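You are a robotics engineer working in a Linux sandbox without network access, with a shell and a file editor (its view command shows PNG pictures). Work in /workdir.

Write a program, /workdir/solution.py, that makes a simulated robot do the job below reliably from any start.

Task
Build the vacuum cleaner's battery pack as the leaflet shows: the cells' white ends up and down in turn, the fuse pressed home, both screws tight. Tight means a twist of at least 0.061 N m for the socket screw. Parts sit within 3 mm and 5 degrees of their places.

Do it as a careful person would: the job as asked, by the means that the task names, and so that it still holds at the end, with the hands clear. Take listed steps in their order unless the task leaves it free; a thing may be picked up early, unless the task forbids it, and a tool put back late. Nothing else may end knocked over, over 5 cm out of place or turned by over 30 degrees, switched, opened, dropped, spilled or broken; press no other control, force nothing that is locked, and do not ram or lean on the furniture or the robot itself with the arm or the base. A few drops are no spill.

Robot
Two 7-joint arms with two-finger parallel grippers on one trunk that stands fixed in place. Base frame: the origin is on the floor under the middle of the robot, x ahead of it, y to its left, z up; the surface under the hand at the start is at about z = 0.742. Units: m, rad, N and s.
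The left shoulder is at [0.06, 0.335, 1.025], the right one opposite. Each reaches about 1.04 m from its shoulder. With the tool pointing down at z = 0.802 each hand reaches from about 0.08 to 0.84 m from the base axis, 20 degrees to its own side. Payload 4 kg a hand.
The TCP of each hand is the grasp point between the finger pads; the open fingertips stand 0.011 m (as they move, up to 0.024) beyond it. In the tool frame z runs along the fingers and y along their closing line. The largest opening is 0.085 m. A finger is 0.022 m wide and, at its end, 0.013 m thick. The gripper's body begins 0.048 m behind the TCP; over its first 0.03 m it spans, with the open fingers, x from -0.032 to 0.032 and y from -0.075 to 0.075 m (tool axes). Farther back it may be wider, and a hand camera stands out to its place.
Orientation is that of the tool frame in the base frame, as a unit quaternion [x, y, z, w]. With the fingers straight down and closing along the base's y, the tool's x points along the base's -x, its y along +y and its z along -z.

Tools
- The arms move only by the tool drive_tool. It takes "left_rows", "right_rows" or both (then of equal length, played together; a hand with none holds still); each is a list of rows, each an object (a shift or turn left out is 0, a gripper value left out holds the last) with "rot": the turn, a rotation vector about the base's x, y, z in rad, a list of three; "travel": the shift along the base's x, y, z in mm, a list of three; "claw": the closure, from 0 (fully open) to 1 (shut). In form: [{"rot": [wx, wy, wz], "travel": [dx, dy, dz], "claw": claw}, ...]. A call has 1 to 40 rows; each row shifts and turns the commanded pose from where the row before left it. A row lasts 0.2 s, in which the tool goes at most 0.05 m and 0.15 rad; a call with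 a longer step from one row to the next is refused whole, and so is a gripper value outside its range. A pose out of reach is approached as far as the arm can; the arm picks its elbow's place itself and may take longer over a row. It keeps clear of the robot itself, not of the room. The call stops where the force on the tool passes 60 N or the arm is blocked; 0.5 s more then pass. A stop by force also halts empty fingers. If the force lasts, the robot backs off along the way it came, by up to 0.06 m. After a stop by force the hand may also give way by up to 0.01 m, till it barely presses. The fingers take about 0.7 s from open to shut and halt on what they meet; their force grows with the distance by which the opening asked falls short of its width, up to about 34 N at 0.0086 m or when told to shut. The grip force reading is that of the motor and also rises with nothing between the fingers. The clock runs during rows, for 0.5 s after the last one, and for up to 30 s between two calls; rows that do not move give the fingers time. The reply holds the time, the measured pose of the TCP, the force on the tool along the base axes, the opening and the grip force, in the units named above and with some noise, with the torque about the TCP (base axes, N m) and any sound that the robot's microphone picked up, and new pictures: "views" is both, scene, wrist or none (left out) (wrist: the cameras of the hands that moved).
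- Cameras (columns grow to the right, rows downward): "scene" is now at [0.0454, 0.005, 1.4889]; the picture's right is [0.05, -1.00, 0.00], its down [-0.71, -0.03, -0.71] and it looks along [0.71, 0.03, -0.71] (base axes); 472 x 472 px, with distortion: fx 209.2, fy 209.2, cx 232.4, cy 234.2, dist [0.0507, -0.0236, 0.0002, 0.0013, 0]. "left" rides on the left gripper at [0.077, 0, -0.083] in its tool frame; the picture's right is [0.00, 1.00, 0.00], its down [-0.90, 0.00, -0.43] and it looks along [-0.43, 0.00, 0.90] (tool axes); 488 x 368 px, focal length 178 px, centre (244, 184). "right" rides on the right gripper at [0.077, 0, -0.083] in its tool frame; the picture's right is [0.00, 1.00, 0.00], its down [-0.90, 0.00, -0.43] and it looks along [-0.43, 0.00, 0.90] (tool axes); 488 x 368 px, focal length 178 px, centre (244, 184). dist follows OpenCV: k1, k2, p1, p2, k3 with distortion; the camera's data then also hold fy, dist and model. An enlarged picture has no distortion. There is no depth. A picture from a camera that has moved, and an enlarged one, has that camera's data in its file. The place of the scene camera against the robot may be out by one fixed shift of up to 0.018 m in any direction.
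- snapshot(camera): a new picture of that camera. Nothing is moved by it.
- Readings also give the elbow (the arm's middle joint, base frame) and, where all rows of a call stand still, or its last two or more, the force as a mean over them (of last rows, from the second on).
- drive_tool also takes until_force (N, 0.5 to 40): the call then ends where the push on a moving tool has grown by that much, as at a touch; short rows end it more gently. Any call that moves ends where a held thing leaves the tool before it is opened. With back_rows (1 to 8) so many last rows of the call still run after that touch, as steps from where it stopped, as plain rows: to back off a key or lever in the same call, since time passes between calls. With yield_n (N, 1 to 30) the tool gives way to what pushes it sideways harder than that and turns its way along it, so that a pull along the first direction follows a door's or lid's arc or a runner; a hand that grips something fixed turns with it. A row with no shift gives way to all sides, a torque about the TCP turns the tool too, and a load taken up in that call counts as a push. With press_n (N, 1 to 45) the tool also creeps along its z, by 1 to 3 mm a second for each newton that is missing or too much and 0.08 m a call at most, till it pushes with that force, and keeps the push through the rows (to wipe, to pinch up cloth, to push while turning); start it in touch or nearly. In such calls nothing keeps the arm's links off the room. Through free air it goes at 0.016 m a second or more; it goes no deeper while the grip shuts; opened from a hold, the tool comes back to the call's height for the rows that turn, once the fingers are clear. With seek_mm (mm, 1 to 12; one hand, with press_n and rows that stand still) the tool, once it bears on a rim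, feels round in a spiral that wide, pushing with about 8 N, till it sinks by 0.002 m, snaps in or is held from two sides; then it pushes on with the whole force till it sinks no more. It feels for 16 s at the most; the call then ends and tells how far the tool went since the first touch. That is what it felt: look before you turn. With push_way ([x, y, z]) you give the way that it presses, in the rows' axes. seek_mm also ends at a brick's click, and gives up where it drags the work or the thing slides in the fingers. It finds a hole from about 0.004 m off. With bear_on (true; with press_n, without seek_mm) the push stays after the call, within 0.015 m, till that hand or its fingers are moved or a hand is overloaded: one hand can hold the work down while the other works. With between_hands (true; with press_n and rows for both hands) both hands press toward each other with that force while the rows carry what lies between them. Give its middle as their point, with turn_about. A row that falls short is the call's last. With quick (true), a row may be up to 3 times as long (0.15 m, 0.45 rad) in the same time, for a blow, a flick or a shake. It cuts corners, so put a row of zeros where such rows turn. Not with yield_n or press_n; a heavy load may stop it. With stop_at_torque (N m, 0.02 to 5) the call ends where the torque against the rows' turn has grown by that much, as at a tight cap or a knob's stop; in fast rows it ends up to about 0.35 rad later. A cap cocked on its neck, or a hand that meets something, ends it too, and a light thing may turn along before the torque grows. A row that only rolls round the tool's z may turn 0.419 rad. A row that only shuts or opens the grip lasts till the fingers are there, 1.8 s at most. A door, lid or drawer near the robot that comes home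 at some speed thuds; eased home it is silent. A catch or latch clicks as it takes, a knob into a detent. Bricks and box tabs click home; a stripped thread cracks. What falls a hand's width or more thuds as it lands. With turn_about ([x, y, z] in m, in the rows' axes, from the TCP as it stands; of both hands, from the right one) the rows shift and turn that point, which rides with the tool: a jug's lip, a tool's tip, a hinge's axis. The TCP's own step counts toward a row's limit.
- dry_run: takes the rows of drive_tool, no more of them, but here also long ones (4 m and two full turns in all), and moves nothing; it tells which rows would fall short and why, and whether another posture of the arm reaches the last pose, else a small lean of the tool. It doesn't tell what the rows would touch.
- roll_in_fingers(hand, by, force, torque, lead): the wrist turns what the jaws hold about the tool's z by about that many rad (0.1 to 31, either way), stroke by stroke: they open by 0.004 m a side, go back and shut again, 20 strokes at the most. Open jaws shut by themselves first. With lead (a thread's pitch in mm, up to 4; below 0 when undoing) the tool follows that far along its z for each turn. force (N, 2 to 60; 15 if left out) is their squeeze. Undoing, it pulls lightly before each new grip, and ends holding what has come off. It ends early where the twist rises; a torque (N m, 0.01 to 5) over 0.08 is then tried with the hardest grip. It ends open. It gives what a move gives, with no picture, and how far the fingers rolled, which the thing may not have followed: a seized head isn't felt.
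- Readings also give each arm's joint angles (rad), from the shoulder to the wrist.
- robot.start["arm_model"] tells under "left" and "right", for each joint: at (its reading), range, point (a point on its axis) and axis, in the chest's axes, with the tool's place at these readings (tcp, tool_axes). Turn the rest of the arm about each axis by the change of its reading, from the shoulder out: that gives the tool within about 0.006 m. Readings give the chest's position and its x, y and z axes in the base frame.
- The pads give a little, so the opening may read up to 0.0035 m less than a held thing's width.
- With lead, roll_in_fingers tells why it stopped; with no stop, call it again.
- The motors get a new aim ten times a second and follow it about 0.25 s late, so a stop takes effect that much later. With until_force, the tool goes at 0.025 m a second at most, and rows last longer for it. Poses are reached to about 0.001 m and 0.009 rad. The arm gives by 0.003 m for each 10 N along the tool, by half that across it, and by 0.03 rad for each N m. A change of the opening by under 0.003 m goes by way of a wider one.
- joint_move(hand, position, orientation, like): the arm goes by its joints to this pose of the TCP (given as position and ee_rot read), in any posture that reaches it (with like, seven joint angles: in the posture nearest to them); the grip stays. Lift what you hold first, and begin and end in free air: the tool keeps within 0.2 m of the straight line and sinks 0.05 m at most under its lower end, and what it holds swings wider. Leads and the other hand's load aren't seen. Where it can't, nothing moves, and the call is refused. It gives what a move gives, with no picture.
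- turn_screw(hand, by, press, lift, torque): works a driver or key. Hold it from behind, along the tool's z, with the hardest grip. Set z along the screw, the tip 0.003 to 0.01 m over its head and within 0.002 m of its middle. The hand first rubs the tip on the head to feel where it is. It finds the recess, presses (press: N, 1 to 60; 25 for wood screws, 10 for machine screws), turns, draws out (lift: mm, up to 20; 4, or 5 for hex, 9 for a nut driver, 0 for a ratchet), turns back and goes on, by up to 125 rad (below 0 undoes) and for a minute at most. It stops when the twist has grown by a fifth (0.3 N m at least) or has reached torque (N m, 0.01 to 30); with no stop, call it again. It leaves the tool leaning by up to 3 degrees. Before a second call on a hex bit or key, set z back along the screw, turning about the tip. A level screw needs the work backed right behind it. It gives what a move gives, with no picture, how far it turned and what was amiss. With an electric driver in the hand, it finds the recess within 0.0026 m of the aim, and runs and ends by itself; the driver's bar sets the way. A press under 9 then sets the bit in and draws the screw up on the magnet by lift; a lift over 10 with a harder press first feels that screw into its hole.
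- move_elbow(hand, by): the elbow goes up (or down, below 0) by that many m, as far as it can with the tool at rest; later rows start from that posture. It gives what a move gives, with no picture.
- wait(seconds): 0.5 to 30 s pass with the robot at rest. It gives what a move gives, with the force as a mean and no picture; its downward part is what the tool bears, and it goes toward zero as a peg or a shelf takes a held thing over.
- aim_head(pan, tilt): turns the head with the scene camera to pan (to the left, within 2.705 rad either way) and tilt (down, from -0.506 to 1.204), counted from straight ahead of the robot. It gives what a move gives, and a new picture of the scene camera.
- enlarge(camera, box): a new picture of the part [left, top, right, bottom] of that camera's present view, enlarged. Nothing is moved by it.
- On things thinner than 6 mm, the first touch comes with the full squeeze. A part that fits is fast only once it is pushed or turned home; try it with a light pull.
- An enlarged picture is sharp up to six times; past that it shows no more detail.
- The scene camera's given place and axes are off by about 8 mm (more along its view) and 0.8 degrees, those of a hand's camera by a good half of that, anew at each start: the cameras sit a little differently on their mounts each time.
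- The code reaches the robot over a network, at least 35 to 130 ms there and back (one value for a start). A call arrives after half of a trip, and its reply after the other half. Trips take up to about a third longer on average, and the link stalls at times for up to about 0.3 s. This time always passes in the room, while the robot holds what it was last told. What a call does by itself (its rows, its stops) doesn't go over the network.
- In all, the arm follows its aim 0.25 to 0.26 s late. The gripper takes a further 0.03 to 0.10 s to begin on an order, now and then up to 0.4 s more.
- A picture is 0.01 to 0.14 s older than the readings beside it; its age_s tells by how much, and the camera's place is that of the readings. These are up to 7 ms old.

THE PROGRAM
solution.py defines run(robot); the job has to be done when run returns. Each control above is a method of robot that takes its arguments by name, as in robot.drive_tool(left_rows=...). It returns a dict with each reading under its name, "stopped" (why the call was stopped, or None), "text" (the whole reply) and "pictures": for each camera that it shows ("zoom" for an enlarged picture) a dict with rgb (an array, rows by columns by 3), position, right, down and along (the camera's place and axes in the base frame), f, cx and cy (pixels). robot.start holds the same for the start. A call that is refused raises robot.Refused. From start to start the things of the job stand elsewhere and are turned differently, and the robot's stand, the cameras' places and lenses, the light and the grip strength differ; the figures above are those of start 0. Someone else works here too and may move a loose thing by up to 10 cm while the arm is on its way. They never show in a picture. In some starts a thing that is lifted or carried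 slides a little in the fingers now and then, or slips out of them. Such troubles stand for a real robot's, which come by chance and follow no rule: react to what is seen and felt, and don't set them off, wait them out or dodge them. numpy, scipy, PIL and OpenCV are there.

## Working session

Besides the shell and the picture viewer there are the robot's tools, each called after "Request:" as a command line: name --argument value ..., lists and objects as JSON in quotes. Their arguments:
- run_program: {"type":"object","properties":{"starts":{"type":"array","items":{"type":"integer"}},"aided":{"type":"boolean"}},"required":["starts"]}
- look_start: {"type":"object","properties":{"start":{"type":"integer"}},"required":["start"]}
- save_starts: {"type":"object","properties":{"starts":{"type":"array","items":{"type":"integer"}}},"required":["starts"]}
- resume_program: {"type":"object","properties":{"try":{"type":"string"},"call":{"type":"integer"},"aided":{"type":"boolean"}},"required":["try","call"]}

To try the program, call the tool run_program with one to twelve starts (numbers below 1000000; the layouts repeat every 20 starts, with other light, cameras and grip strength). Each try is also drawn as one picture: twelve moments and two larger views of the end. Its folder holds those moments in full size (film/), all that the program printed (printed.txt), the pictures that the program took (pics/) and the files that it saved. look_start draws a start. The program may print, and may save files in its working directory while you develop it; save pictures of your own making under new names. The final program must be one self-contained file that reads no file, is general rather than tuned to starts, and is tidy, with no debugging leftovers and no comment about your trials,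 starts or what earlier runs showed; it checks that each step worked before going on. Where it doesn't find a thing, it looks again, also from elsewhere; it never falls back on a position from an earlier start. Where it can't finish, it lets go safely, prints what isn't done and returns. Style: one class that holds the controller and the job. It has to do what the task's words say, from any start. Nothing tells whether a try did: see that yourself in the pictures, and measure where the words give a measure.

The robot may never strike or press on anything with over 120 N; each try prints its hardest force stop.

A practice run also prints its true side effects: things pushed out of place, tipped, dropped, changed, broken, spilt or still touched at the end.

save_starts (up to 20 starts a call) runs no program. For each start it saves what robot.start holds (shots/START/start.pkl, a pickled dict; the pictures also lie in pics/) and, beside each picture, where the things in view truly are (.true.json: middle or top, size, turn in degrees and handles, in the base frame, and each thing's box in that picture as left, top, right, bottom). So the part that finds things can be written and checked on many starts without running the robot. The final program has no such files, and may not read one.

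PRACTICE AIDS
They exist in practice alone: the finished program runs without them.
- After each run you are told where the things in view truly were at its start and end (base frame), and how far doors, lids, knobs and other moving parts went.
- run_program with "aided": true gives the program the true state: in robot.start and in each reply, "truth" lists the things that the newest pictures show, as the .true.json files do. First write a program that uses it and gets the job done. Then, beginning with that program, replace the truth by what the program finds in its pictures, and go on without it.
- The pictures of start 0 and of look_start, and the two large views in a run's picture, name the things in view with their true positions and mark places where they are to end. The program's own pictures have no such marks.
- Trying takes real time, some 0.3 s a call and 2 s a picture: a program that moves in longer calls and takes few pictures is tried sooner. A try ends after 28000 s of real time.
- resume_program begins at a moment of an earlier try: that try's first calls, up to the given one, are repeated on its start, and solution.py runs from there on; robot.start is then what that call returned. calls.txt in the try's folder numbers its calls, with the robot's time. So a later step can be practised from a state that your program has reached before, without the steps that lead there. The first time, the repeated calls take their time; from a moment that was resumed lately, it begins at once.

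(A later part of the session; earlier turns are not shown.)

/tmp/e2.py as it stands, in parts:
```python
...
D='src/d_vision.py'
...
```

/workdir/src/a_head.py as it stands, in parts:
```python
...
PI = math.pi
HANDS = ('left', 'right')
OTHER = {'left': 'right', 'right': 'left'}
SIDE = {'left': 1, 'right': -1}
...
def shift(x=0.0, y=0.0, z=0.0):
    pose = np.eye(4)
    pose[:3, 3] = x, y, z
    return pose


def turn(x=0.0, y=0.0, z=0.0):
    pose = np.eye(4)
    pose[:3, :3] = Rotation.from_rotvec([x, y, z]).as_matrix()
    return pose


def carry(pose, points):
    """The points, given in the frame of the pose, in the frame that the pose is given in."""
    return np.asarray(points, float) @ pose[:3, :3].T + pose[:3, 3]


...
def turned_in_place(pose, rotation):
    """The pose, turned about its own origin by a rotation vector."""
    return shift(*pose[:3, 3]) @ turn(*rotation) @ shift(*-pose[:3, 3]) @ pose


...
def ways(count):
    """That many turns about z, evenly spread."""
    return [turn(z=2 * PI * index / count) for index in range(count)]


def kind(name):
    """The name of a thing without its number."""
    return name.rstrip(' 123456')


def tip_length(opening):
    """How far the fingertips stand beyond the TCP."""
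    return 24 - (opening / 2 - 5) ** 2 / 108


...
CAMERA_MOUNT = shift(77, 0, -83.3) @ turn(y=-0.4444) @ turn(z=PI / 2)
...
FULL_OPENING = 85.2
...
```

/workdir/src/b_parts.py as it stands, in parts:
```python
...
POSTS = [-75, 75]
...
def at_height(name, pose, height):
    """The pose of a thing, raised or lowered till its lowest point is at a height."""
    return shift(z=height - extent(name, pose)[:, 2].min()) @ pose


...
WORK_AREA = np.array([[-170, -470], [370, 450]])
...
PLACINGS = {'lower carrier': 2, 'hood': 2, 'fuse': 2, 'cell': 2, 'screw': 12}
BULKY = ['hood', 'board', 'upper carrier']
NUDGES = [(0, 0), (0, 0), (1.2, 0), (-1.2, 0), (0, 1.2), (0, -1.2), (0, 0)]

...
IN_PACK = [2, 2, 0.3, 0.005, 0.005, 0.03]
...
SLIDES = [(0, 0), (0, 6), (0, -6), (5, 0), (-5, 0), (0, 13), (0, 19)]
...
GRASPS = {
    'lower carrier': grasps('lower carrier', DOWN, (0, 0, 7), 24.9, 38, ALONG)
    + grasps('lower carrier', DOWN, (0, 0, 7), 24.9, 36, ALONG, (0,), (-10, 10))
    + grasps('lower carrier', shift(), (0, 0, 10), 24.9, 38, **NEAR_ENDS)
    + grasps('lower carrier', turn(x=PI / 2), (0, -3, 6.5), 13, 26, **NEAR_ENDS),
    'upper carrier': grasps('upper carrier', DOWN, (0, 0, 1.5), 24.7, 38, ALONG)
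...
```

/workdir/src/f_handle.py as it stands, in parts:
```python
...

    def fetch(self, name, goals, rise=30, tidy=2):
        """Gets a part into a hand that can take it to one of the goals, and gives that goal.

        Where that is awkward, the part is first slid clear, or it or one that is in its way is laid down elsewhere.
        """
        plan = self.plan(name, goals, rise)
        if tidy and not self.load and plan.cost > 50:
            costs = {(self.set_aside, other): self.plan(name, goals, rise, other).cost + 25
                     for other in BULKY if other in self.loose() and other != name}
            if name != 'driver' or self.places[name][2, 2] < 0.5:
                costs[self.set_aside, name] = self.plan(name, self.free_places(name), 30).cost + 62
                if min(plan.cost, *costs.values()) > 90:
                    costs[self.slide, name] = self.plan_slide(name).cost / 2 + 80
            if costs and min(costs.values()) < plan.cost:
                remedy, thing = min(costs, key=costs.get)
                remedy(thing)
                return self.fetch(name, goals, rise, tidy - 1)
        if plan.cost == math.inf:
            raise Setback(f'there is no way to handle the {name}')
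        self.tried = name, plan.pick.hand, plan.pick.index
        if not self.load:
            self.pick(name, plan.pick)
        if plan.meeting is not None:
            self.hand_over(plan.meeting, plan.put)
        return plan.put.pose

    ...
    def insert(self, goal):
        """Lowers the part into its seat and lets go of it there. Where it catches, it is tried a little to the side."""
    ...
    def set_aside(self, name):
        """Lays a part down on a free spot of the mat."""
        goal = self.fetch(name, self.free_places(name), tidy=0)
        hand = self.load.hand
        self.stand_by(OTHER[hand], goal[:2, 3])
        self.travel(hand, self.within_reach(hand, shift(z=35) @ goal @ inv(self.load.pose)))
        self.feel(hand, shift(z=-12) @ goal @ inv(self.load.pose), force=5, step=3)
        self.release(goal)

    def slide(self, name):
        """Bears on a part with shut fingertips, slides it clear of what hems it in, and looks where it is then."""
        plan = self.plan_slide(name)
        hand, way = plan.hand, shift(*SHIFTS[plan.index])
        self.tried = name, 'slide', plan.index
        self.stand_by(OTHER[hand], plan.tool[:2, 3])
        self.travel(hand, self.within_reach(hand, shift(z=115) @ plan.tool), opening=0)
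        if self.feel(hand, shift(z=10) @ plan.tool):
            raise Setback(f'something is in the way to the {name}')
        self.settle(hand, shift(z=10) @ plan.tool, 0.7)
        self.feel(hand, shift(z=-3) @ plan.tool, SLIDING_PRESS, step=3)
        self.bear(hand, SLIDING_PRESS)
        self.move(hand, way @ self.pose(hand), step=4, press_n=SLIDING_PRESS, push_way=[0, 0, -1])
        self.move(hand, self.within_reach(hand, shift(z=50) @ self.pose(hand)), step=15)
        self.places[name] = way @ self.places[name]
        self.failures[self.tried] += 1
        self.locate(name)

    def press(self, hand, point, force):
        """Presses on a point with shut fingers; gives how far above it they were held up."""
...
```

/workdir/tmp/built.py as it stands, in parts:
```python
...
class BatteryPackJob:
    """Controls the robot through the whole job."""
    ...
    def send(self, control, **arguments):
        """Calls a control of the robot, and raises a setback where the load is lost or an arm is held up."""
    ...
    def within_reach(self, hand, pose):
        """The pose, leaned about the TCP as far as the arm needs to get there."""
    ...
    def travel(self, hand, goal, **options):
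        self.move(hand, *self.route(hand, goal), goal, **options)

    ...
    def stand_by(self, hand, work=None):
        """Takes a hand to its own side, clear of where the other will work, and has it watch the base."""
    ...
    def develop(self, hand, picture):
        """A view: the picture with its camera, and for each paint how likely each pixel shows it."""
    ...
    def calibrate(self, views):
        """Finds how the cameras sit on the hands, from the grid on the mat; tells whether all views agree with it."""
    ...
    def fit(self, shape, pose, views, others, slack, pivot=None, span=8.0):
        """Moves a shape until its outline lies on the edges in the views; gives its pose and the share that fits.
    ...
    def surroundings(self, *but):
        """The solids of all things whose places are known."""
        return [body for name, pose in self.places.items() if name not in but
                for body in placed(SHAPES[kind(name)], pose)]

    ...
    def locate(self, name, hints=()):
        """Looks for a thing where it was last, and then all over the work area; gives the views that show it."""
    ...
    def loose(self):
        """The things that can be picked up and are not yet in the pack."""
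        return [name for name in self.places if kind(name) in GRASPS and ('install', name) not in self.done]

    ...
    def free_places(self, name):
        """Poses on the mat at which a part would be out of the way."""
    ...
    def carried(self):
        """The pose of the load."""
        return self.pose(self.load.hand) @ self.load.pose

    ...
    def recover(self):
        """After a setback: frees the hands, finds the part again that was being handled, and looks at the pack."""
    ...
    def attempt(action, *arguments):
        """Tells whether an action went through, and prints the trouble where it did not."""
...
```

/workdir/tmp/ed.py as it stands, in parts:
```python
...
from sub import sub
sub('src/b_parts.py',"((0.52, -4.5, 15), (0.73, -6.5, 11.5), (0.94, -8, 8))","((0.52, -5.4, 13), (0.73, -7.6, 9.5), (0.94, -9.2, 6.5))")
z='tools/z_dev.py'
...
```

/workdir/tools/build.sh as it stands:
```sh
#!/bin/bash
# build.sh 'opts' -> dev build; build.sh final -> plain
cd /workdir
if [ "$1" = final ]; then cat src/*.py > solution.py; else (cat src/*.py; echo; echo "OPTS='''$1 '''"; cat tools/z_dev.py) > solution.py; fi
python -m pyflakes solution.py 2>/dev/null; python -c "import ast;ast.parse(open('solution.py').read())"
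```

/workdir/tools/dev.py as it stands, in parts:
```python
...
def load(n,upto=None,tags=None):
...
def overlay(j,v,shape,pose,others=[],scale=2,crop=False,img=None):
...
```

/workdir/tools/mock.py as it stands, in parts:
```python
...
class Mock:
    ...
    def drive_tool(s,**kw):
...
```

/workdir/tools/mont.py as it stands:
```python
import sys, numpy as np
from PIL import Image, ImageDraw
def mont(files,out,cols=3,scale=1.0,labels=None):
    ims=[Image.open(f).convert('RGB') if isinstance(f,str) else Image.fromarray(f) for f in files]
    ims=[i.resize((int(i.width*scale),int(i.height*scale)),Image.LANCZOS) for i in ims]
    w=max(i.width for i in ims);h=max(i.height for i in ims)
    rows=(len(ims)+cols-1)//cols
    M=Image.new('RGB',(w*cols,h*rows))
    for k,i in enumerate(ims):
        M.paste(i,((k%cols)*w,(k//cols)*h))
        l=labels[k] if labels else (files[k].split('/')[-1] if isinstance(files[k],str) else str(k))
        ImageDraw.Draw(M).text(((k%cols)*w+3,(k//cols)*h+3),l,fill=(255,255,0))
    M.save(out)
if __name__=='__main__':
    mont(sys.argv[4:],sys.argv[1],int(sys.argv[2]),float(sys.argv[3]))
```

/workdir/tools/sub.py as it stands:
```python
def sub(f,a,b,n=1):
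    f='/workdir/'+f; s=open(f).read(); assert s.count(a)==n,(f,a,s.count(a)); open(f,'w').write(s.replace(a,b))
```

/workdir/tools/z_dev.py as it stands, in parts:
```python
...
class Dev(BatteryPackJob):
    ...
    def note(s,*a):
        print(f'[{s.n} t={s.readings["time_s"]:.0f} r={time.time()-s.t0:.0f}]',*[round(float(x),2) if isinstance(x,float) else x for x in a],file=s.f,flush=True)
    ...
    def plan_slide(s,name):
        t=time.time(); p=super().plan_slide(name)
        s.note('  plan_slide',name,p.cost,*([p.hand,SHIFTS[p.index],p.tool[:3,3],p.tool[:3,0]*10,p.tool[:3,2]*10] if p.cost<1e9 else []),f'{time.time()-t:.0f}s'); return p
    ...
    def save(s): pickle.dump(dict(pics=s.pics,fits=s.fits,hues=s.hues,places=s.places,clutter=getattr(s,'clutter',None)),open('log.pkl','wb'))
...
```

Request:
run_program --starts '[118,101]' --aided true

```text
start 118: the program ran to its end; ended at 457 s after 149 calls; force stops 0; side effects: none; picture: runs/038_start118/film.png
truly, at the start (base frame, m): lower cell carrier middle [0.549, 0.329, 0.748], turned -103.0 degrees; pack cell middle [0.391, -0.082, 0.755], turned -87.0 degrees; pack cell middle [0.393, -0.115, 0.755], turned -87.0 degrees; pack cell middle [0.395, -0.148, 0.755], turned -87.0 degrees; pack cell middle [0.396, -0.181, 0.755], turned -87.0 degrees; pack cell middle [0.398, -0.214, 0.755], turned -87.0 degrees; pack cell middle [0.4, -0.247, 0.755], turned -87.0 degrees; upper cell carrier middle [0.374, 0.257, 0.75], turned -121.0 degrees; protection board middle [0.57, 0.205, 0.747], turned 122.0 degrees; pack hood middle [0.649, 0.382, 0.787], turned -66.0 degrees; pack fuse middle [0.384, 0.028, 0.744], turned 82.0 degrees; socket screw middle [0.331, 0.073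, 0.752], turned -152.0 degrees; socket screw middle [0.538, -0.208, 0.752], turned 137.0 degrees; hex screwdriver middle [0.607, -0.199, 0.823], turned -87.0 degrees; new cell tray middle [0.396, -0.164, 0.747], turned -87.0 degrees; board rest middle [0.5, 0.295, 0.748], turned -90.0 degrees
truly, at the end (base frame, m): lower cell carrier middle [0.547, 0.379, 0.748], turned -104.0 degrees; pack cell middle [0.391, -0.082, 0.755], turned -87.0 degrees; pack cell middle [0.393, -0.115, 0.755], turned -87.0 degrees; pack cell middle [0.395, -0.148, 0.755], turned -87.0 degrees; pack cell middle [0.396, -0.181, 0.755], turned -87.0 degrees; pack cell middle [0.398, -0.214, 0.755], turned -87.0 degrees; pack cell middle [0.4, -0.247, 0.755], turned -87.0 degrees; upper cell carrier middle [0.419, 0.258, 0.75], turned -121.0 degrees; protection board middle [0.581, 0.223, 0.747], turned 122.0 degrees; pack hood middle [0.649, 0.382, 0.787], turned -66.0 degrees; pack fuse middle [0.346, -0.011, 0.744], turned 82.0 degrees; socket screw middle [0.331, 0.073, 0.752], turned -152.0 degrees; socket screw middle [0.507, -0.203, 0.745], turned -52.0 degrees; hex screwdriver middle [0.607, -0.199, 0.823], turned -87.0 degrees; new cell tray middle [0.396, -0.164, 0.747], turned -87.0 degrees; screwdriver stand middle [0.608, -0.201, 0.765], turned -87.0 degrees
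calls 149 pictures 31 sim 456.6 real 718

start 101: the program ran to its end; ended at 459 s after 154 calls; force stops 0; side effects: none; picture: runs/038_start101/film.png
truly, at the start (base frame, m): lower cell carrier middle [0.646, 0.372, 0.748], turned -33.0 degrees; pack cell middle [0.49, -0.138, 0.755], turned -81.0 degrees; pack cell middle [0.495, -0.17, 0.755], turned -81.0 degrees; pack cell middle [0.5, -0.203, 0.755], turned -81.0 degrees; pack cell middle [0.505, -0.235, 0.755], turned -81.0 degrees; pack cell middle [0.51, -0.268, 0.755], turned -81.0 degrees; pack cell middle [0.516, -0.301, 0.755], turned -81.0 degrees; upper cell carrier middle [0.46, 0.29, 0.75], turned 94.0 degrees; protection board middle [0.639, 0.174, 0.747], turned 84.0 degrees; pack hood middle [0.723, 0.201, 0.787], turned 78.0 degrees; pack fuse middle [0.63, -0.052, 0.744], turned -121.0 degrees; hex screwdriver middle [0.67, -0.263, 0.823], turned -78.0 degrees; new cell tray middle [0.503, -0.219, 0.747], turned -81.0 degrees; pack base middle [0.545, 0.012, 0.79], turned -90.0 degrees; board rest middle [0.6, 0.245, 0.748], turned -90.0 degrees; screw block middle [0.655, -0.145, 0.748], turned -90.0 degrees
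truly, at the end (base frame, m): lower cell carrier middle [0.613, 0.336, 0.748], turned -34.0 degrees; pack cell middle [0.49, -0.138, 0.755], turned -81.0 degrees; pack cell middle [0.495, -0.17, 0.755], turned -81.0 degrees; pack cell middle [0.5, -0.203, 0.755], turned -81.0 degrees; pack cell middle [0.505, -0.235, 0.755], turned -81.0 degrees; pack cell middle [0.51, -0.268, 0.755], turned -81.0 degrees; pack cell middle [0.516, -0.301, 0.755], turned -81.0 degrees; upper cell carrier middle [0.504, 0.291, 0.75], turned 95.0 degrees; protection board middle [0.663, 0.139, 0.747], turned 85.0 degrees; pack hood middle [0.723, 0.201, 0.787], turned 78.0 degrees; pack fuse middle [0.678, -0.072, 0.744], turned -120.0 degrees; socket screw middle [0.643, -0.015, 0.752], turned 109.0 degrees; socket screw middle [0.479, 0.137, 0.745], turned 78.0 degrees; hex screwdriver middle [0.67, -0.263, 0.823], turned -78.0 degrees; board rest middle [0.6, 0.245, 0.748], turned -90.0 degrees; pack base middle [0.545, 0.012, 0.79], turned -90.0 degrees
calls 154 pictures 31 sim 459.1 real 626
```

```bash
cd /workdir; for r in runs/038_*; do echo $r; grep -A200 "before upper" $r/log.txt | grep -v "  find\|  fit" | cut -c1-230; done
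```

```text
runs/038_start101
[45 t=152 r=271] before upper carrier [460.  287.5   3.6] [459.9 289.8   8.5]
[45 t=152 r=271] SLIDE upper carrier [-85.2 284.7  -0.2] [-0.6 10.   0. ] [ 0.  0. 10.]
[45 t=152 r=273]   plan_slide upper carrier 6.46 left [55.  0.  0.] [459.9 281.7  32.6] [-0.  -9.4 -3.4] [ 0.   3.4 -9.4] 2s
[52 t=198 r=301]   feel slide True [-0.3  0.4  6.8] [-0.4, 0.8, 1.2]
[58 t=209 r=318]   truth [([0.504, 0.291, 0.75], 95.0, 0)]
[58 t=209 r=318]   slid upper carrier [55.  0.  0.] [-0.6 10.   0. ] [ 0.  0. 10.]
[58 t=209 r=318] before lower carrier [646.4 372.1  12.4] [646.4 372.1   6.4]
[58 t=209 r=318] SLIDE lower carrier [101.4 367.   -0.3] [-8.4  5.5 -0. ] [-0.  0. 10.]
[58 t=209 r=320]   plan_slide lower carrier 8.24 left [-38.9 -38.9   0. ] [646.4 372.1  36.7] [ -0. -10.  -0.] [  0.   0. -10.] 2s
[65 t=224 r=334]   feel slide True [ 0.9 -0.   3.3] [0.3, -0.5, 0.1]
[71 t=236 r=351]   truth [([0.613, 0.336, 0.748], -34.0, 0)]
[71 t=236 r=351]   slid lower carrier [-38.9 -38.9   0. ] [-8.4  5.5 -0. ] [-0.  0. 10.]
[71 t=236 r=351] before board [639.  171.    1.1] [639.3 174.1   4.7]
[71 t=236 r=351] SLIDE board [ 94.2 169.   -0.2] [ 1. 10.  0.] [ 0. -0. 10.]
[71 t=236 r=352]   plan_slide board 15.69 right [ 21.  -50.8   0. ] [630.  166.3  30.9] [-9.4  0.  -3.4] [ 3.4  0.  -9.4] 0s
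[78 t=258 r=373]   feel slide True [-0.3  0.   5.1] [-0.1, 0.0, 0.7]
[85 t=278 r=400]   truth [([0.663, 0.139, 0.747], 85.0, 0)]
[85 t=278 r=400]   slid board [ 21.  -50.8   0. ] [ 1. 10.  0.] [ 0. -0. 10.]
[85 t=278 r=400] before fuse [632.4 -53.3   2.5] [629.3 -50.9   2.5]
[85 t=278 r=400] SLIDE fuse [ 92.4 -61.5   2.4] [-5.2 -8.6 -0. ] [-0. 10. -0.]
[85 t=278 r=401]   plan_slide fuse 7.08 left [ 50.8 -21.    0. ] [627.4 -42.2  27.3] [-0.  -9.4  3.4] [-0.  -3.4 -9.4] 1s
[93 t=294 r=419]   feel slide True [-0.1 -0.5  7. ] [0.3, -0.2, 0.6]
[100 t=312 r=443]   truth [([0.678, -0.072, 0.744], -120.0, 90)]
[100 t=312 r=443]   slid fuse [ 50.8 -21.    0. ] [-5.2 -8.6 -0. ] [-0. 10. -0.]
[100 t=312 r=443] before screw 1 [466.3 111.5  17.1] [466.3 111.5  10.5]
[100 t=312 r=443] SLIDE screw 1 [-78.8 106.4  -0.2] [10.   0.1 -0. ] [-0.  0. 10.]
[100 t=312 r=444]   plan_slide screw 1 6.25 left [50.8 21.   0. ] [466.3 118.5  44.8] [ -0. -10.  -0.] [  0.   0. -10.] 1s
[104 t=330 r=465]   feel slide True [-0.2  0.9  3.3] [-0.1, 0.6, 1.1]
[119 t=359 r=509]   fallen 6 screw 1 q=0.92 [466.2 110.8   2.4] [-9.9 -0.   1.3] err [-0.2 -0.1  0.7] foot 4.0 tilt 82.5/83 7s
[119 t=359 r=509]   slid screw 1 [ 15.6   6.  -12.5] [ 1.2  0.5 -9.9] [-9.9 -0.   1.3]
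[119 t=359 r=509] before screw 1 [481.9 117.4   4.6] [476.2 115.7   4.6]
[119 t=359 r=509] SLIDE screw 1 [-78.9 105.7   2.2] [ 1.2  0.5 -9.9] [-9.9 -0.   1.3]
[119 t=359 r=510]   plan_slide screw 1 7.0 right [21.  50.8  0. ] [478.7 117.7  32.1] [-9.9  0.  -1.7] [ 1.7  0.  -9.9] 0s
[126 t=387 r=535]   feel slide True [-0.4  1.2  2.2] [0.2, 0.6, 0.6]
[142 t=426 r=588]   fallen 8 screw 1 q=0.85 [467.3 130.8   2.4] [-9.9  0.   1.3] err [ 0.7 -0.2  0.7] foot 3.0 tilt 82.5/82 7s
[142 t=426 r=588]   slid screw 1 [ 2.3 11.7  0. ] [ 1.3 -0.1 -9.9] [-9.9  0.   1.3]
[142 t=426 r=588] before screw 1 [484.2 129.2   4.6] [477.8 129.1   4.6]
[142 t=426 r=588] SLIDE screw 1 [-77.8 125.7   2.2] [ 1.3 -0.1 -9.9] [-9.9  0.   1.3]
[142 t=426 r=588]   plan_slide screw 1 6.66 left [38.9 38.9  0. ] [485.2 129.3  32.3] [ -0. -10.  -0.] [  0.   0. -10.] 0s
[148 t=449 r=612]   feel slide True [ 0.3 -0.2  2.7] [0.2, 0.2, 0.5]
[154 t=459 r=626]   truth [([0.643, -0.015, 0.752], 109.0, 0), ([0.479, 0.137, 0.745], 78.0, 83)]
[154 t=459 r=626]   slid screw 1 [38.9 38.9  0. ] [ 1.3 -0.1 -9.9] [-9.9  0.   1.3]
[154 t=459 r=626] END
runs/038_start118
[45 t=151 r=351] before upper carrier [374.7 258.4   3.7] [373.6 256.4   8.5]
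[45 t=151 r=351] SLIDE upper carrier [-71.4 201.8  -0.1] [-5.1 -8.6  0. ] [ 0.  0. 10.]
[45 t=151 r=352]   plan_slide upper carrier 4.13 right [55.  0.  0.] [369.5 256.5  33.7] [-9.9  0.  -1.7] [ 1.7  0.  -9.9] 2s
[53 t=204 r=396]   feel slide True [0.4 0.6 4.6] [0.5, -0.2, 0.5]
[60 t=224 r=424]   truth [([0.419, 0.258, 0.75], -121.0, 0)]
[60 t=224 r=424]   slid upper carrier [55.  0.  0.] [-5.1 -8.6  0. ] [ 0.  0. 10.]
[60 t=224 r=424] before lower carrier [549.2 328.2  12.3] [549.2 328.2   6.3]
[60 t=224 r=424] SLIDE lower carrier [104.2 273.5  -0.3] [2.3 9.7 0. ] [ 0. -0. 10.]
[60 t=224 r=426]   plan_slide lower carrier 16.13 left [ 0. 55.  0.] [548.1 327.1  37.6] [6.6 6.6 3.4] [ 2.4  2.4 -9.4] 2s
[66 t=239 r=442]   feel slide True [-0.2 -1.1  4.9] [-0.9, -0.4, 1.5]
[72 t=248 r=456]   truth [([0.547, 0.379, 0.748], -104.0, 0)]
[72 t=248 r=456]   slid lower carrier [ 0. 55.  0.] [2.3 9.7 0. ] [ 0. -0. 10.]
[72 t=248 r=456] before board [571.6 201.8   1.1] [570.  204.5   4.8]
[72 t=248 r=456] SLIDE board [125.  149.8  -0.2] [-5.3  8.5  0. ] [ 0. -0. 10.]
[72 t=248 r=457]   plan_slide board 5.6 left [21.  50.8  0. ] [572.1 194.3  32. ] [-7.  -7.  -1.7] [ 1.2  1.2 -9.9] 0s
[76 t=262 r=471]   feel slide True [ 0.8 -0.4  4.9] [-0.8, 0.7, 1.3]
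[82 t=273 r=487]   truth [([0.581, 0.223, 0.747], 122.0, 0)]
[82 t=273 r=487]   slid board [21.  50.8  0. ] [-5.3  8.5  0. ] [ 0. -0. 10.]
[82 t=273 r=487] before fuse [380.7  27.9   2.5] [383.8  27.    2.5]
[82 t=273 r=487] SLIDE fuse [-70.1 -25.9   2.4] [ 1.5  9.9 -0. ] [-0. 10.  0.]
[82 t=273 r=489]   plan_slide fuse 5.78 left [-38.9 -38.9   0. ] [389.3  26.8  29.5] [-9.9  0.  -1.7] [ 1.7  0.  -9.9] 1s
[87 t=290 r=507]   feel slide True [0.6 0.9 4.2] [-0.7, 0.2, 0.9]
[94 t=310 r=532]   truth [([0.346, -0.011, 0.744], 82.0, 90)]
[94 t=310 r=532]   slid fuse [-38.9 -38.9   0. ] [ 1.5  9.9 -0. ] [-0. 10.  0.]
[94 t=310 r=532] before screw 1 [ 537.6 -208.6   17.1] [ 537.6 -208.6   10.5]
[94 t=310 r=532] SLIDE screw 1 [  92.6 -263.3   -0.2] [10.  -0.9  0. ] [ 0. -0. 10.]
[94 t=310 r=533]   plan_slide screw 1 6.07 right [-38.9  38.9   0. ] [ 537.6 -208.6   44.8] [ 7.1  7.1 -0. ] [ -0.  -0. -10.] 1s
[101 t=324 r=547]   feel slide True [-0.5 -0.4  3.2] [0.1, 0.1, 0.3]
[116 t=351 r=587]   fallen 7 screw 1 q=0.91 [ 537.7 -208.1    2.4] [-9.9 -0.   1.3] err [-0.4 -0.5  0.8] foot 3.0 tilt 82.5/82 7s
[116 t=351 r=587]   slid screw 1 [-11.4  12.9 -12.5] [-0.9  1.  -9.9] [-9.9 -0.   1.3]
[116 t=351 r=587] before screw 1 [ 526.1 -195.7    4.6] [ 530.  -199.9    4.6]
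[116 t=351 r=587] SLIDE screw 1 [  92.8 -262.8    2.2] [-0.9  1.  -9.9] [-9.9 -0.   1.3]
[116 t=351 r=588]   plan_slide screw 1 6.19 left [-50.8  21.    0. ] [ 521.7 -195.    32.1] [-9.9  0.  -1.7] [ 1.7  0.  -9.9] 1s
[120 t=382 r=618]   feel slide True [ 0.5 -1.2  2.9] [0.4, 0.2, 0.7]
[136 t=419 r=677]   fallen 9 screw 1 q=0.87 [ 520.1 -191.7   21.1] [  0.   0. -10.] err [ 0.1 -0.7  0.5] foot 0.0 tilt 180.0/180 11s
[136 t=419 r=677]   slid screw 1 [-6.1  4.  -0.7] [10.   0.8  0. ] [  0.   0. -10.]
[136 t=419 r=677] before screw 1 [ 520.1 -191.7    3.9] [ 520.1 -191.7   10.5]
[136 t=419 r=677] SLIDE screw 1 [  75.1 -246.3   20.9] [10.   0.8  0. ] [  0.   0. -10.]
[136 t=419 r=678]   plan_slide screw 1 5.87 right [-38.9 -38.9   0. ] [ 520.1 -191.7   44.9] [ 7.1 -7.1 -0. ] [ -0.   0. -10.] 0s
[143 t=447 r=704]   feel slide True [0.4 1.  2.9] [-0.5, 0.3, 0.7]
[149 t=457 r=718]   truth [([0.331, 0.073, 0.752], -152.0, 0), ([0.507, -0.203, 0.745], -52.0, 83)]
[149 t=457 r=718]   slid screw 1 [-38.9 -38.9   0. ] [10.   0.8  0. ] [  0.   0. -10.]
[149 t=457 r=718] END
```

```bash
cd /workdir; python - <<'EOF'
import sys; sys.path.insert(0,'tools')
from sub import sub
s=open('src/f_handle.py').read()
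a=s.index("    def fetch(self"); b=s.index("        if plan.cost == math.inf:")
s=s[:a]+'''    def remedy(self, name, goals, rise, cost):
        """What to do first, and to which part, where that is better than a plan at this cost for fetching a part.

        A part that is in the way, or the part itself, may be laid down elsewhere. One that is hemmed in is slid clear.
        """
        costs, doubt = {None: cost}, 15 * self.failures[name]
        if self.load or cost + doubt < 50:
            return None
        for other in BULKY:
            if other in self.loose() and other != name:
                costs[self.set_aside, other] = self.plan(name, goals, rise, other).cost + 25
        if name != 'driver' or self.places[name][2, 2] < 0.5:
            aside = self.plan(name, self.free_places(name), 30).cost
            costs[self.set_aside, name] = aside + 62
            if aside + doubt > 45:
                costs[self.slide, name] = self.plan_slide(name).cost / 2 + 65 - doubt
        return min(costs, key=costs.get)

    def fetch(self, name, goals, rise=30, remedies=3):
        """Gets a part into a hand that can take it to one of the goals, and gives that goal."""
        plan = self.plan(name, goals, rise)
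        if remedies and (first := self.remedy(name, goals, rise, plan.cost)):
            action, thing = first
            action(thing)
            return self.fetch(name, goals, rise, remedies - 1)
'''+s[b:]
open('src/f_handle.py','w').write(s)
sub('src/f_handle.py','self.free_places(name), tidy=0)','self.free_places(name), remedies=0)')
sub('src/f_handle.py','''        self.failures[self.tried] += 1
        self.locate(name)
''','''        self.failures[self.tried] += 1
        self.failures[name] = 0
        self.locate(name)
''')
sub('src/g_job.py','''            self.failures[self.tried] += 1
''','''            self.failures.update([self.tried, name])
''')
EOF
grep -n "tidy" src/*.py tools/z_dev.py
python - <<'EOF'
import cv2,glob,numpy as np,json
P='/workdir/runs/037_start208/pics/'
ims=[cv2.imread(P+f'{k}_zoom.png') for k in (458,478,479,570,586,587)]
for k in (458,459,463,478,479,491,492,533,534,575,586,587): d=json.load(open(P+f'{k}_zoom.json')); print(k,d)
cv2.imwrite('/workdir/tmp/a.png',np.vstack([np.hstack(ims[k:k+3]) for k in (0,3)]))
EOF
awk '$1>=445 && $1<=530 {printf "%s %s %s | ", $1,$2,substr($4,1,5)}' runs/037_start208/calls.txt
```

```text
458 {'position': [0.4372, 0.1375, 0.9906], 'right': [1.0, 0.0031, -0.0013], 'down': [0.0033, -0.9, 0.4358], 'along': [0.0002, -0.4358, -0.9001], 'f': 478.5, 'cx': 91.2, 'cy': 228.2, 'age_s': 0.029}
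459 {'position': [0.5254, -0.3024, 1.0392], 'right': [-1.0, 0.0009, -0.0051], 'down': [-0.0045, 0.3682, 0.9298], 'along': [0.0027, 0.9298, -0.3682], 'f': 1062.1, 'cx': 160.7, 'cy': 395.3, 'age_s': 0.033}
463 {'position': [0.4936, 0.3486, 0.8721], 'right': [0.995, 0.1002, -0.0004], 'down': [0.0906, -0.8986, 0.4292], 'along': [0.0426, -0.4272, -0.9032], 'f': 423.7, 'cx': 230.9, 'cy': 230.3, 'age_s': 0.041}
478 {'position': [0.5601, -0.01, 0.9731], 'right': [-0.9999, -0.0093, 0.002], 'down': [-0.0075, 0.9064, 0.4224], 'along': [-0.0057, 0.4224, -0.9064], 'f': 388.6, 'cx': 239.6, 'cy': 204.7, 'age_s': 0.019}
479 {'position': [0.5254, -0.3023, 1.0391], 'right': [-1.0, 0.0008, -0.0051], 'down': [-0.0045, 0.3682, 0.9298], 'along': [0.0027, 0.9298, -0.3682], 'f': 1075.2, 'cx': 343.4, 'cy': 283.4, 'age_s': 0.04}
491 {'position': [0.5573, -0.0108, 0.9756], 'right': [-1.0, -0.0082, -0.0012], 'down': [-0.0079, 0.9019, 0.432], 'along': [-0.0024, 0.432, -0.9019], 'f': 387.1, 'cx': 238.6, 'cy': 206.8, 'age_s': 0.016}
492 {'position': [0.5254, -0.3024, 1.0391], 'right': [-1.0, 0.0009, -0.0051], 'down': [-0.0045, 0.3682, 0.9298], 'along': [0.0027, 0.9298, -0.3682], 'f': 1075.2, 'cx': 337.4, 'cy': 277.4, 'age_s': 0.033}
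533 {'position': [0.5587, -0.0108, 0.9746], 'right': [-0.9998, -0.0167, 0.0088], 'down': [-0.0114, 0.9059, 0.4234], 'along': [-0.0149, 0.4232, -0.9059], 'f': 390.5, 'cx': 238.5, 'cy': 205.9, 'age_s': 0.037}
534 {'position': [0.5254, -0.3024, 1.0391], 'right': [-1.0, 0.0009, -0.0051], 'down': [-0.0044, 0.3682, 0.9298], 'along': [0.0027, 0.9298, -0.3682], 'f': 1075.2, 'cx': 337.4, 'cy': 283.4, 'age_s': 0.031}
575 {'position': [0.4468, 0.2289, 0.874], 'right': [-1.0, 0.0064, -0.0036], 'down': [0.0043, 0.9039, 0.4278], 'along': [0.0061, 0.4278, -0.9039], 'f': 465.7, 'cx': 229.6, 'cy': 148.8, 'age_s': 0.018}
586 {'position': [0.5585, 0.1465, 0.9728], 'right': [1.0, 0.0001, -0.0045], 'down': [0.002, -0.8955, 0.4452], 'along': [-0.004, -0.4452, -0.8954], 'f': 415.7, 'cx': 235.8, 'cy': 121.1, 'age_s': 0.019}
587 {'position': [0.5256, -0.3032, 1.0412], 'right': [-1.0, 0.0014, 0.0049], 'down': [0.0051, 0.3675, 0.93], 'along': [-0.0005, 0.9301, -0.3675], 'f': 1075.2, 'cx': 343.4, 'cy': 283.4, 'age_s': 0.033}
445 713.3 drive | 446 714.0 drive | 447 714.8 drive | 448 715.5 drive | 449 717.1 drive | 450 718.3 drive | 451 719.1 drive | 452 721.0 drive | 453 722.1 wait | 454 722.1 enlar | 455 722.5 enlar | 456 724.1 drive | 457 726.2 drive | 458 727.0 drive | 459 727.8 drive | 460 728.5 drive | 461 729.3 drive | 462 730.7 drive | 463 731.9 drive | 464 732.6 drive | 465 733.4 drive | 466 734.1 drive | 467 734.9 drive | 468 735.6 drive | 469 736.4 drive | 470 738.0 drive | 471 739.1 drive | 472 739.9 drive | 473 740.7 drive | 474 741.6 drive | 475 742.4 drive | 476 743.3 drive | 477 744.1 drive | 478 745.6 drive | 479 746.7 drive | 480 747.5 drive | 481 748.2 drive | 482 749.0 drive | 483 749.8 drive | 484 750.5 drive | 485 751.3 drive | 486 752.8 drive | 487 754.0 drive | 488 754.8 drive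 | 489 755.5 drive | 490 757.1 drive | 491 758.4 drive | 492 759.1 drive | 493 761.1 drive | 494 762.2 wait | 495 762.2 enlar | 496 762.6 enlar | 497 764.3 drive | 498 766.4 drive | 499 767.2 drive | 500 767.9 drive | 501 768.7 drive | 502 769.5 drive | 503 770.9 drive | 504 772.0 drive | 505 772.8 drive | 506 773.5 drive | 507 774.7 drive | 508 776.3 drive | 509 783.6 drive | 510 787.2 drive | 511 788.1 drive | 512 789.5 drive | 513 793.3 drive | 514 794.3 wait | 515 794.4 enlar | 516 796.1 drive | 517 797.1 wait | 518 797.2 enlar | 519 822.6 drive | 520 823.7 wait | 521 823.7 enlar | 522 831.6 drive | 523 832.6 wait | 524 832.7 enlar | 525 835.6 drive | 526 840.6 drive | 527 842.2 drive | 528 843.2 wait | 529 843.3 enlar | 530 843.6 enlar | 
```

View /workdir/tmp/a.png

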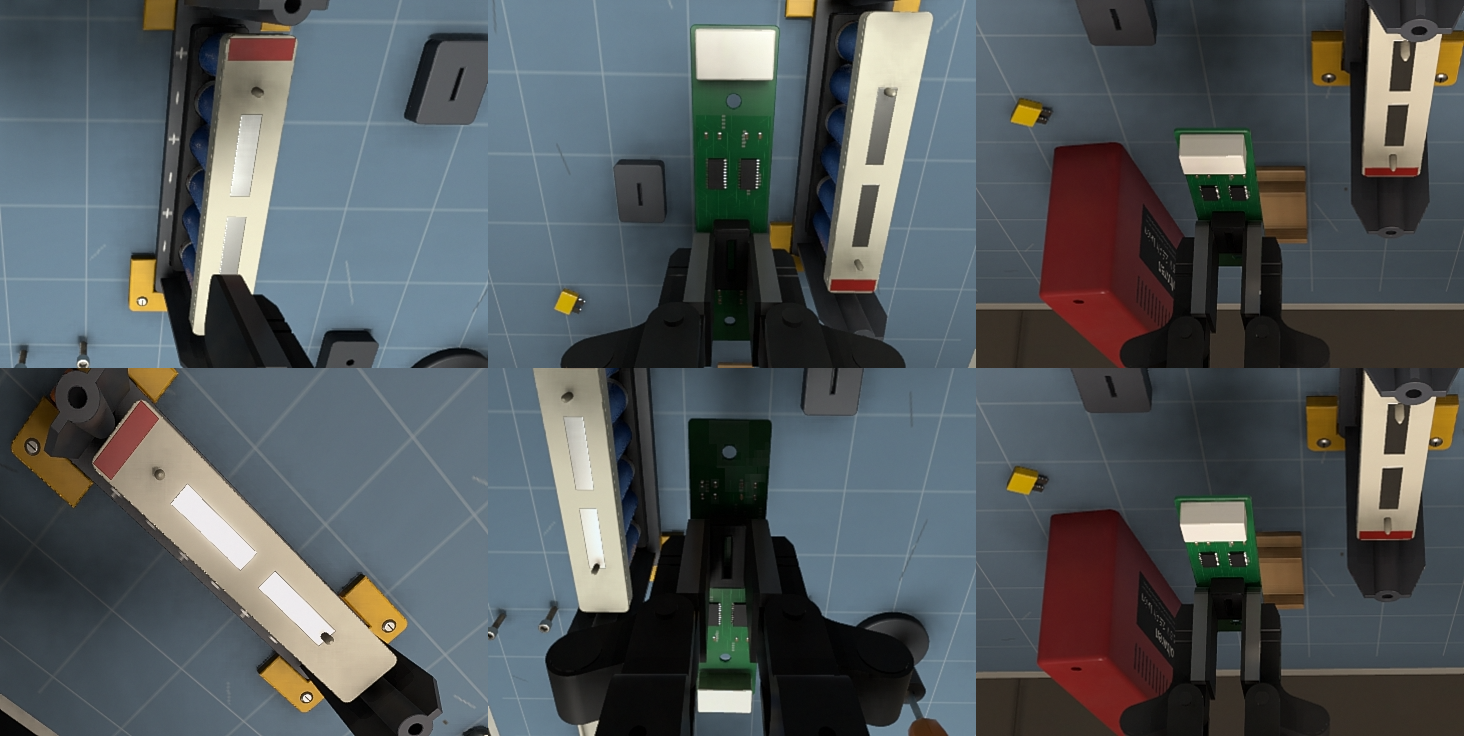

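```bash
cd /workdir/tmp; cat > pl.py <<'EOF'
"""Views from a run's plain pictures (no log.pkl)."""
import sys,json; sys.path.insert(0,'/workdir/tools')
from dev import *
class Plain:
    def __init__(s,run,base):
        s.dir=f'/workdir/runs/{run}/pics/'; s.ids=sorted(int(f.split('/')[-1].split('_')[0]) for f in glob.glob(s.dir+'*_zoom.png'))
        r={h+'_'+k:v for h in HANDS for k,v in dict(position=[0,SIDE[h]*2,3],ee_rot=[0,1,0,0],width=.085).items()}
        s.j=j=BatteryPackJob(SimpleNamespace(start=r)); j.places={'base':shift(*base)@turn(z=-PI/2)}
        V=[s.view(i,HANDS[k%2]) for k,i in enumerate(s.ids[:10])][2:]
        print('calibrated',j.calibrate(V)); j.area=WORK_AREA+j.places['base'][:2,3]; j.places['jig']=j.places['base']
        for h in HANDS: D=inv(CAMERA_MOUNT)@j.mounts[h]; print(h,D[:3,3],Rotation.from_matrix(D[:3,:3]).as_rotvec()*1000)
    def view(s,i,hand,width=85,other=None):
        d={k:np.array(v) for k,v in json.load(open(s.dir+f'{i:03d}_zoom.json')).items()}; d['rgb']=cv2.imread(s.dir+f'{i:03d}_zoom.png')[...,::-1].copy()
        fr=shift(*d['position']*1000); fr[:3,:3]=Rotation.from_matrix(np.column_stack([d[a] for a in('right','down','along')])).as_matrix(); T=fr@inv(CAMERA_MOUNT)
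        R=s.j.readings; R[hand+'_position']=T[:3,3]/1000; R[hand+'_ee_rot']=Rotation.from_matrix(T[:3,:3]).as_quat(); R[hand+'_width']=width/1000
        v=s.j.develop(hand,d); v.rgb=d['rgb']; return v
def show(P): return f'{P[:3,3]} rot {np.degrees(Rotation.from_matrix((turn(z=PI/2)@P)[:3,:3]).as_rotvec())}'
EOF
cat > y5.py <<'EOF'
from pl import *
G=Plain('037_start208',(495.5,55,0)); j=G.j
U=j.places['base']@shift(z=64.4)
for a,b,ha,hb in ((458,459,'left','right'),(569,570,'left','right')):
    G.view(b,hb,60); V=[G.view(a,ha,60),G.view(b,hb,60)]
    P,q=j.fit('upper carrier',U,V,j.surroundings(),IN_PACK,span=3); print('upper',a,show(P),q)
    for v in V: P1,q=j.fit('upper carrier',U,[v],j.surroundings(),IN_PACK,span=3); print('   one',show(P1),q)
ims=[]
j.places['upper carrier']=P
for a,b,flip in ((478,479,1),(491,492,1),(533,534,1),(586,587,0)):
    G.view(b,'right',60); V=[G.view(a,'left',11),G.view(b,'right',60)]; tool=V[0].tool
    gs=[g for g in GRASPS['board'][:2] if (tool@inv(g.pose))[1,0]<0][0]
    pivot=tool@shift(z=tip_length(11.4)-5); slack=[3,.3,6,.02,.1,.02]
    for x,z in SLIDES[:3]:
        P,q=j.fit('board',tool@shift(x,0,z)@inv(gs.pose),V,j.surroundings(),slack,pivot,6); D=inv(tool@inv(gs.pose))@P
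        print('board',a,D[:3,3],np.degrees(Rotation.from_matrix(D[:3,:3]).as_rotvec()),round(q,2))
        if z==0: ims+=[overlay(j,v,'board',P,j.surroundings(),crop=True) for v in V]
cv2.imwrite('a.png',np.vstack([np.hstack(ims[k:k+2]) for k in (0,6)])[...,::-1])
EOF
timeout 300 python y5.py
```

```text
calibrated True
left [-1.45  7.38 -2.31] [ 0.48  1.99 -7.47]
right [ 1.49 -4.43  6.5 ] [ 3.25 -3.09  3.35]
upper 458 [496.03  55.35  63.8 ] rot [-0.02 -0.39  0.4 ] 0.9116247613552666
   one [495.83  55.54  64.46] rot [-0.   -0.07  0.45] 0.9661613339858632
   one [496.18  53.06  64.35] rot [-0.03  0.13  0.4 ] 0.9650196315336659
upper 569 [496.3   54.37  64.53] rot [ 0.   -0.16  0.21] 0.8619435135727394
   one [496.19  54.53  64.54] rot [ 0.1  -0.25  0.13] 0.7910573905316889
   one [496.36  54.37  64.44] rot [-0.02  0.02  0.26] 0.9413587003887471
board 478 [ 0.02 -0.11 -0.65] [ 0.08 -0.46 -0.2 ] 0.92
board 478 [ 0.02 -0.11 -0.65] [ 0.08 -0.46 -0.2 ] 0.92
board 478 [ 0.02 -0.11 -0.65] [ 0.08 -0.46 -0.2 ] 0.92
board 491 [-0.08 -0.07 -1.23] [ 0.1  -0.26 -0.17] 0.94
board 491 [-0.08 -0.07 -1.23] [ 0.09 -0.26 -0.17] 0.93
board 491 [ 0.72 -0.23  1.  ] [ 0.41 -2.46 -0.43] 0.69
board 533 [-0.04 -0.11 -0.89] [ 0.03 -0.2  -0.22] 0.93
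board 533 [-0.04 -0.11 -0.89] [ 0.01 -0.2  -0.22] 0.93
board 533 [ 0.17 -0.16 -0.36] [-0.27 -0.97 -0.32] 0.8
board 586 [ 3.41  0.14 -0.66] [ 0.54 -0.55 -0.31] 0.83
board 586 [ 3.41  0.14 -0.67] [ 0.51 -0.55 -0.31] 0.83
board 586 [ 3.85 -0.27  1.63] [ 0.02 -5.96 -0.89] 0.54
```

View /workdir/tmp/a.png

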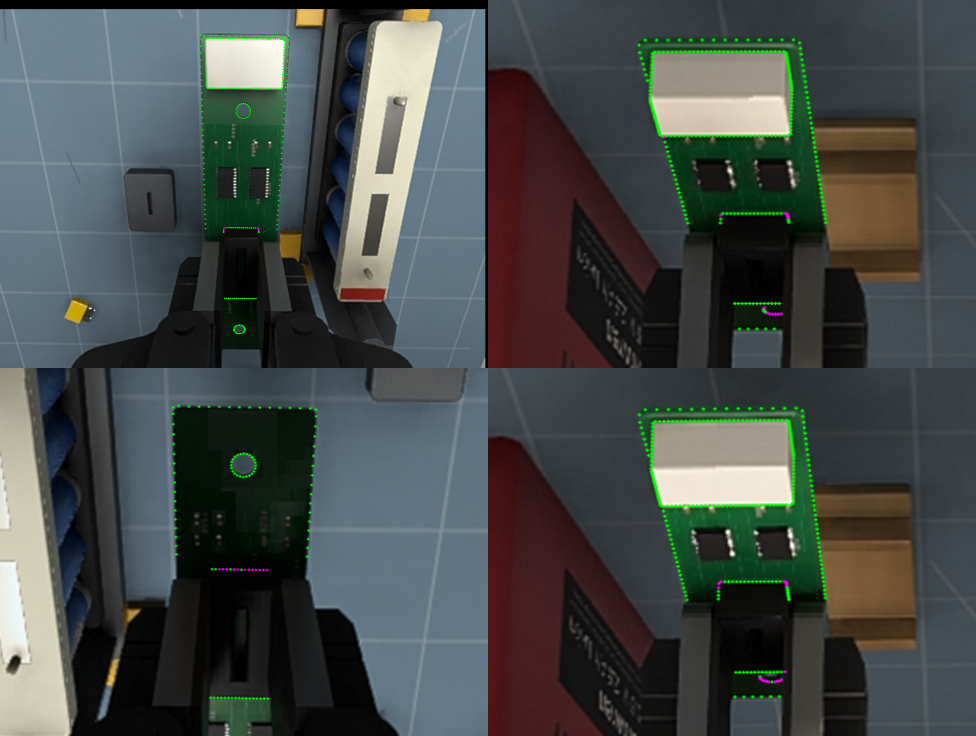

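```bash
cd /workdir; python - <<'EOF'
import sys; sys.path.insert(0,'tools')
from sub import sub
sub('src/b_parts.py',"NUDGES = [(0, 0), (0, 0), (1.2, 0), (-1.2, 0), (0, 1.2), (0, -1.2), (0, 0)]","NUDGES = [(0, 0), (0, 0), *[1.3 * way[:2, 0] for way in ways(6)], (0, 0)]")
EOF
cat > exp/near.py <<'EOF'
def goals(name):
    if name=='driver': return [shift(*carry(j.places['base'],[75,0,113]))@w for w in ways(8)],3
    height={'hood':10,'lower carrier':4,'fuse':77,'screw':91,'cell':6,'board':75}.get(kind(name),64)
    seat=j.places['base']@shift(POSTS[0] if kind(name)=='screw' else 0,0,height)
    return [seat@w for w in ways(PLACINGS.get(kind(name),1))],93 if name=='hood' else 30
def get(name):
    well=j.well
    for k in range(5):
        try:
            if not well: j.recover()
            g=j.fetch(name,*goals(name)); j.well=True
            if j.last: j.note('RESULT',j.last,'ok',k)
            j.last=None; return g
        except Exception as e:
            well=False; j.note('SETBACK',e)
            if not isinstance(e,Setback): traceback.print_exc(file=j.f)
            if 'nowhere' in str(e) or time.time()-j.t0>j.opts['limit']+300: break
    j.note('RESULT',j.last,'FAILED'); j.last=None; j.attempt(j.free_hands); j.well=True; j.save()
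j.well,j.last=True,None
for name,*drops in j.opts['todo']:
    if time.time()-j.t0>j.opts['limit']: break
    j.tried=None; j.failures.clear()
    if not drops:
        for k in range(3):
            if j.attempt(j.install,name): break
            j.attempt(j.recover)
        j.done.add(('install',name)); continue
    for dx in drops+[None]:
        goal=get(name)
        if goal is None: break
        j.failures.clear(); L=j.load
        if dx is None or time.time()-j.t0>j.opts['limit']:
            if ('install',name) in j.opts.get('keep',[]): break
            j.attempt(j.stow if name=='driver' else j.set_aside,name); break
        try:
            over=turned_in_place(at_height(name,goal,125),[0,0,j.rng.uniform(-.2,.2)]); dy=j.rng.uniform(-25,25)-(40 if kind(name) in('screw','driver') else 0)
            j.stand_by(OTHER[L.hand]); j.travel(L.hand,j.within_reach(L.hand,shift(dx,dy)@over@inv(L.pose)))
            j.last=f'{name} dx={dx}'; j.note('DROP',j.last,j.carried()[:3,3]-j.places['base'][:3,3])
            j.readings.update(j.robot.drive_tool(**{L.hand+'_rows':[{'claw':max(0,1-(L.grasp.width+7)/FULL_OPENING)}]})); j.send('wait',seconds=2)
        except Exception as e: j.well=False
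        j.save()
EOF
rm -f tmp/lock*; tools/build.sh "script='/workdir/exp/near.py'
limit=2500
C=[(n,) for n in ['lower carrier']+['cell %d'%k for k in (1,3,5,2,4,6)]]
variants=[dict(todo=C+[('upper carrier',40,20,55),('upper carrier',),('board',36,15,50),('board',),('fuse',30,15)],keep=[('install','upper carrier'),('install','board')]),
dict(todo=[('hood',),('screw 1',30,40),('driver',45,35),('board',38,50),('fuse',32),('upper carrier',40)]),
dict(todo=[('lower carrier',35,20),('lower carrier',),('cell 1',),('cell 3',),('cell 5',),('board',36),('upper carrier',36,50),('hood',45,60),('cell 2',32)],keep=[('install','lower carrier')]),
dict(todo=[('hood',),('upper carrier',38,55),('board',35,45),('fuse',30,40),('screw 2',33),('driver',50)])]"
```

```text
(no output)
```

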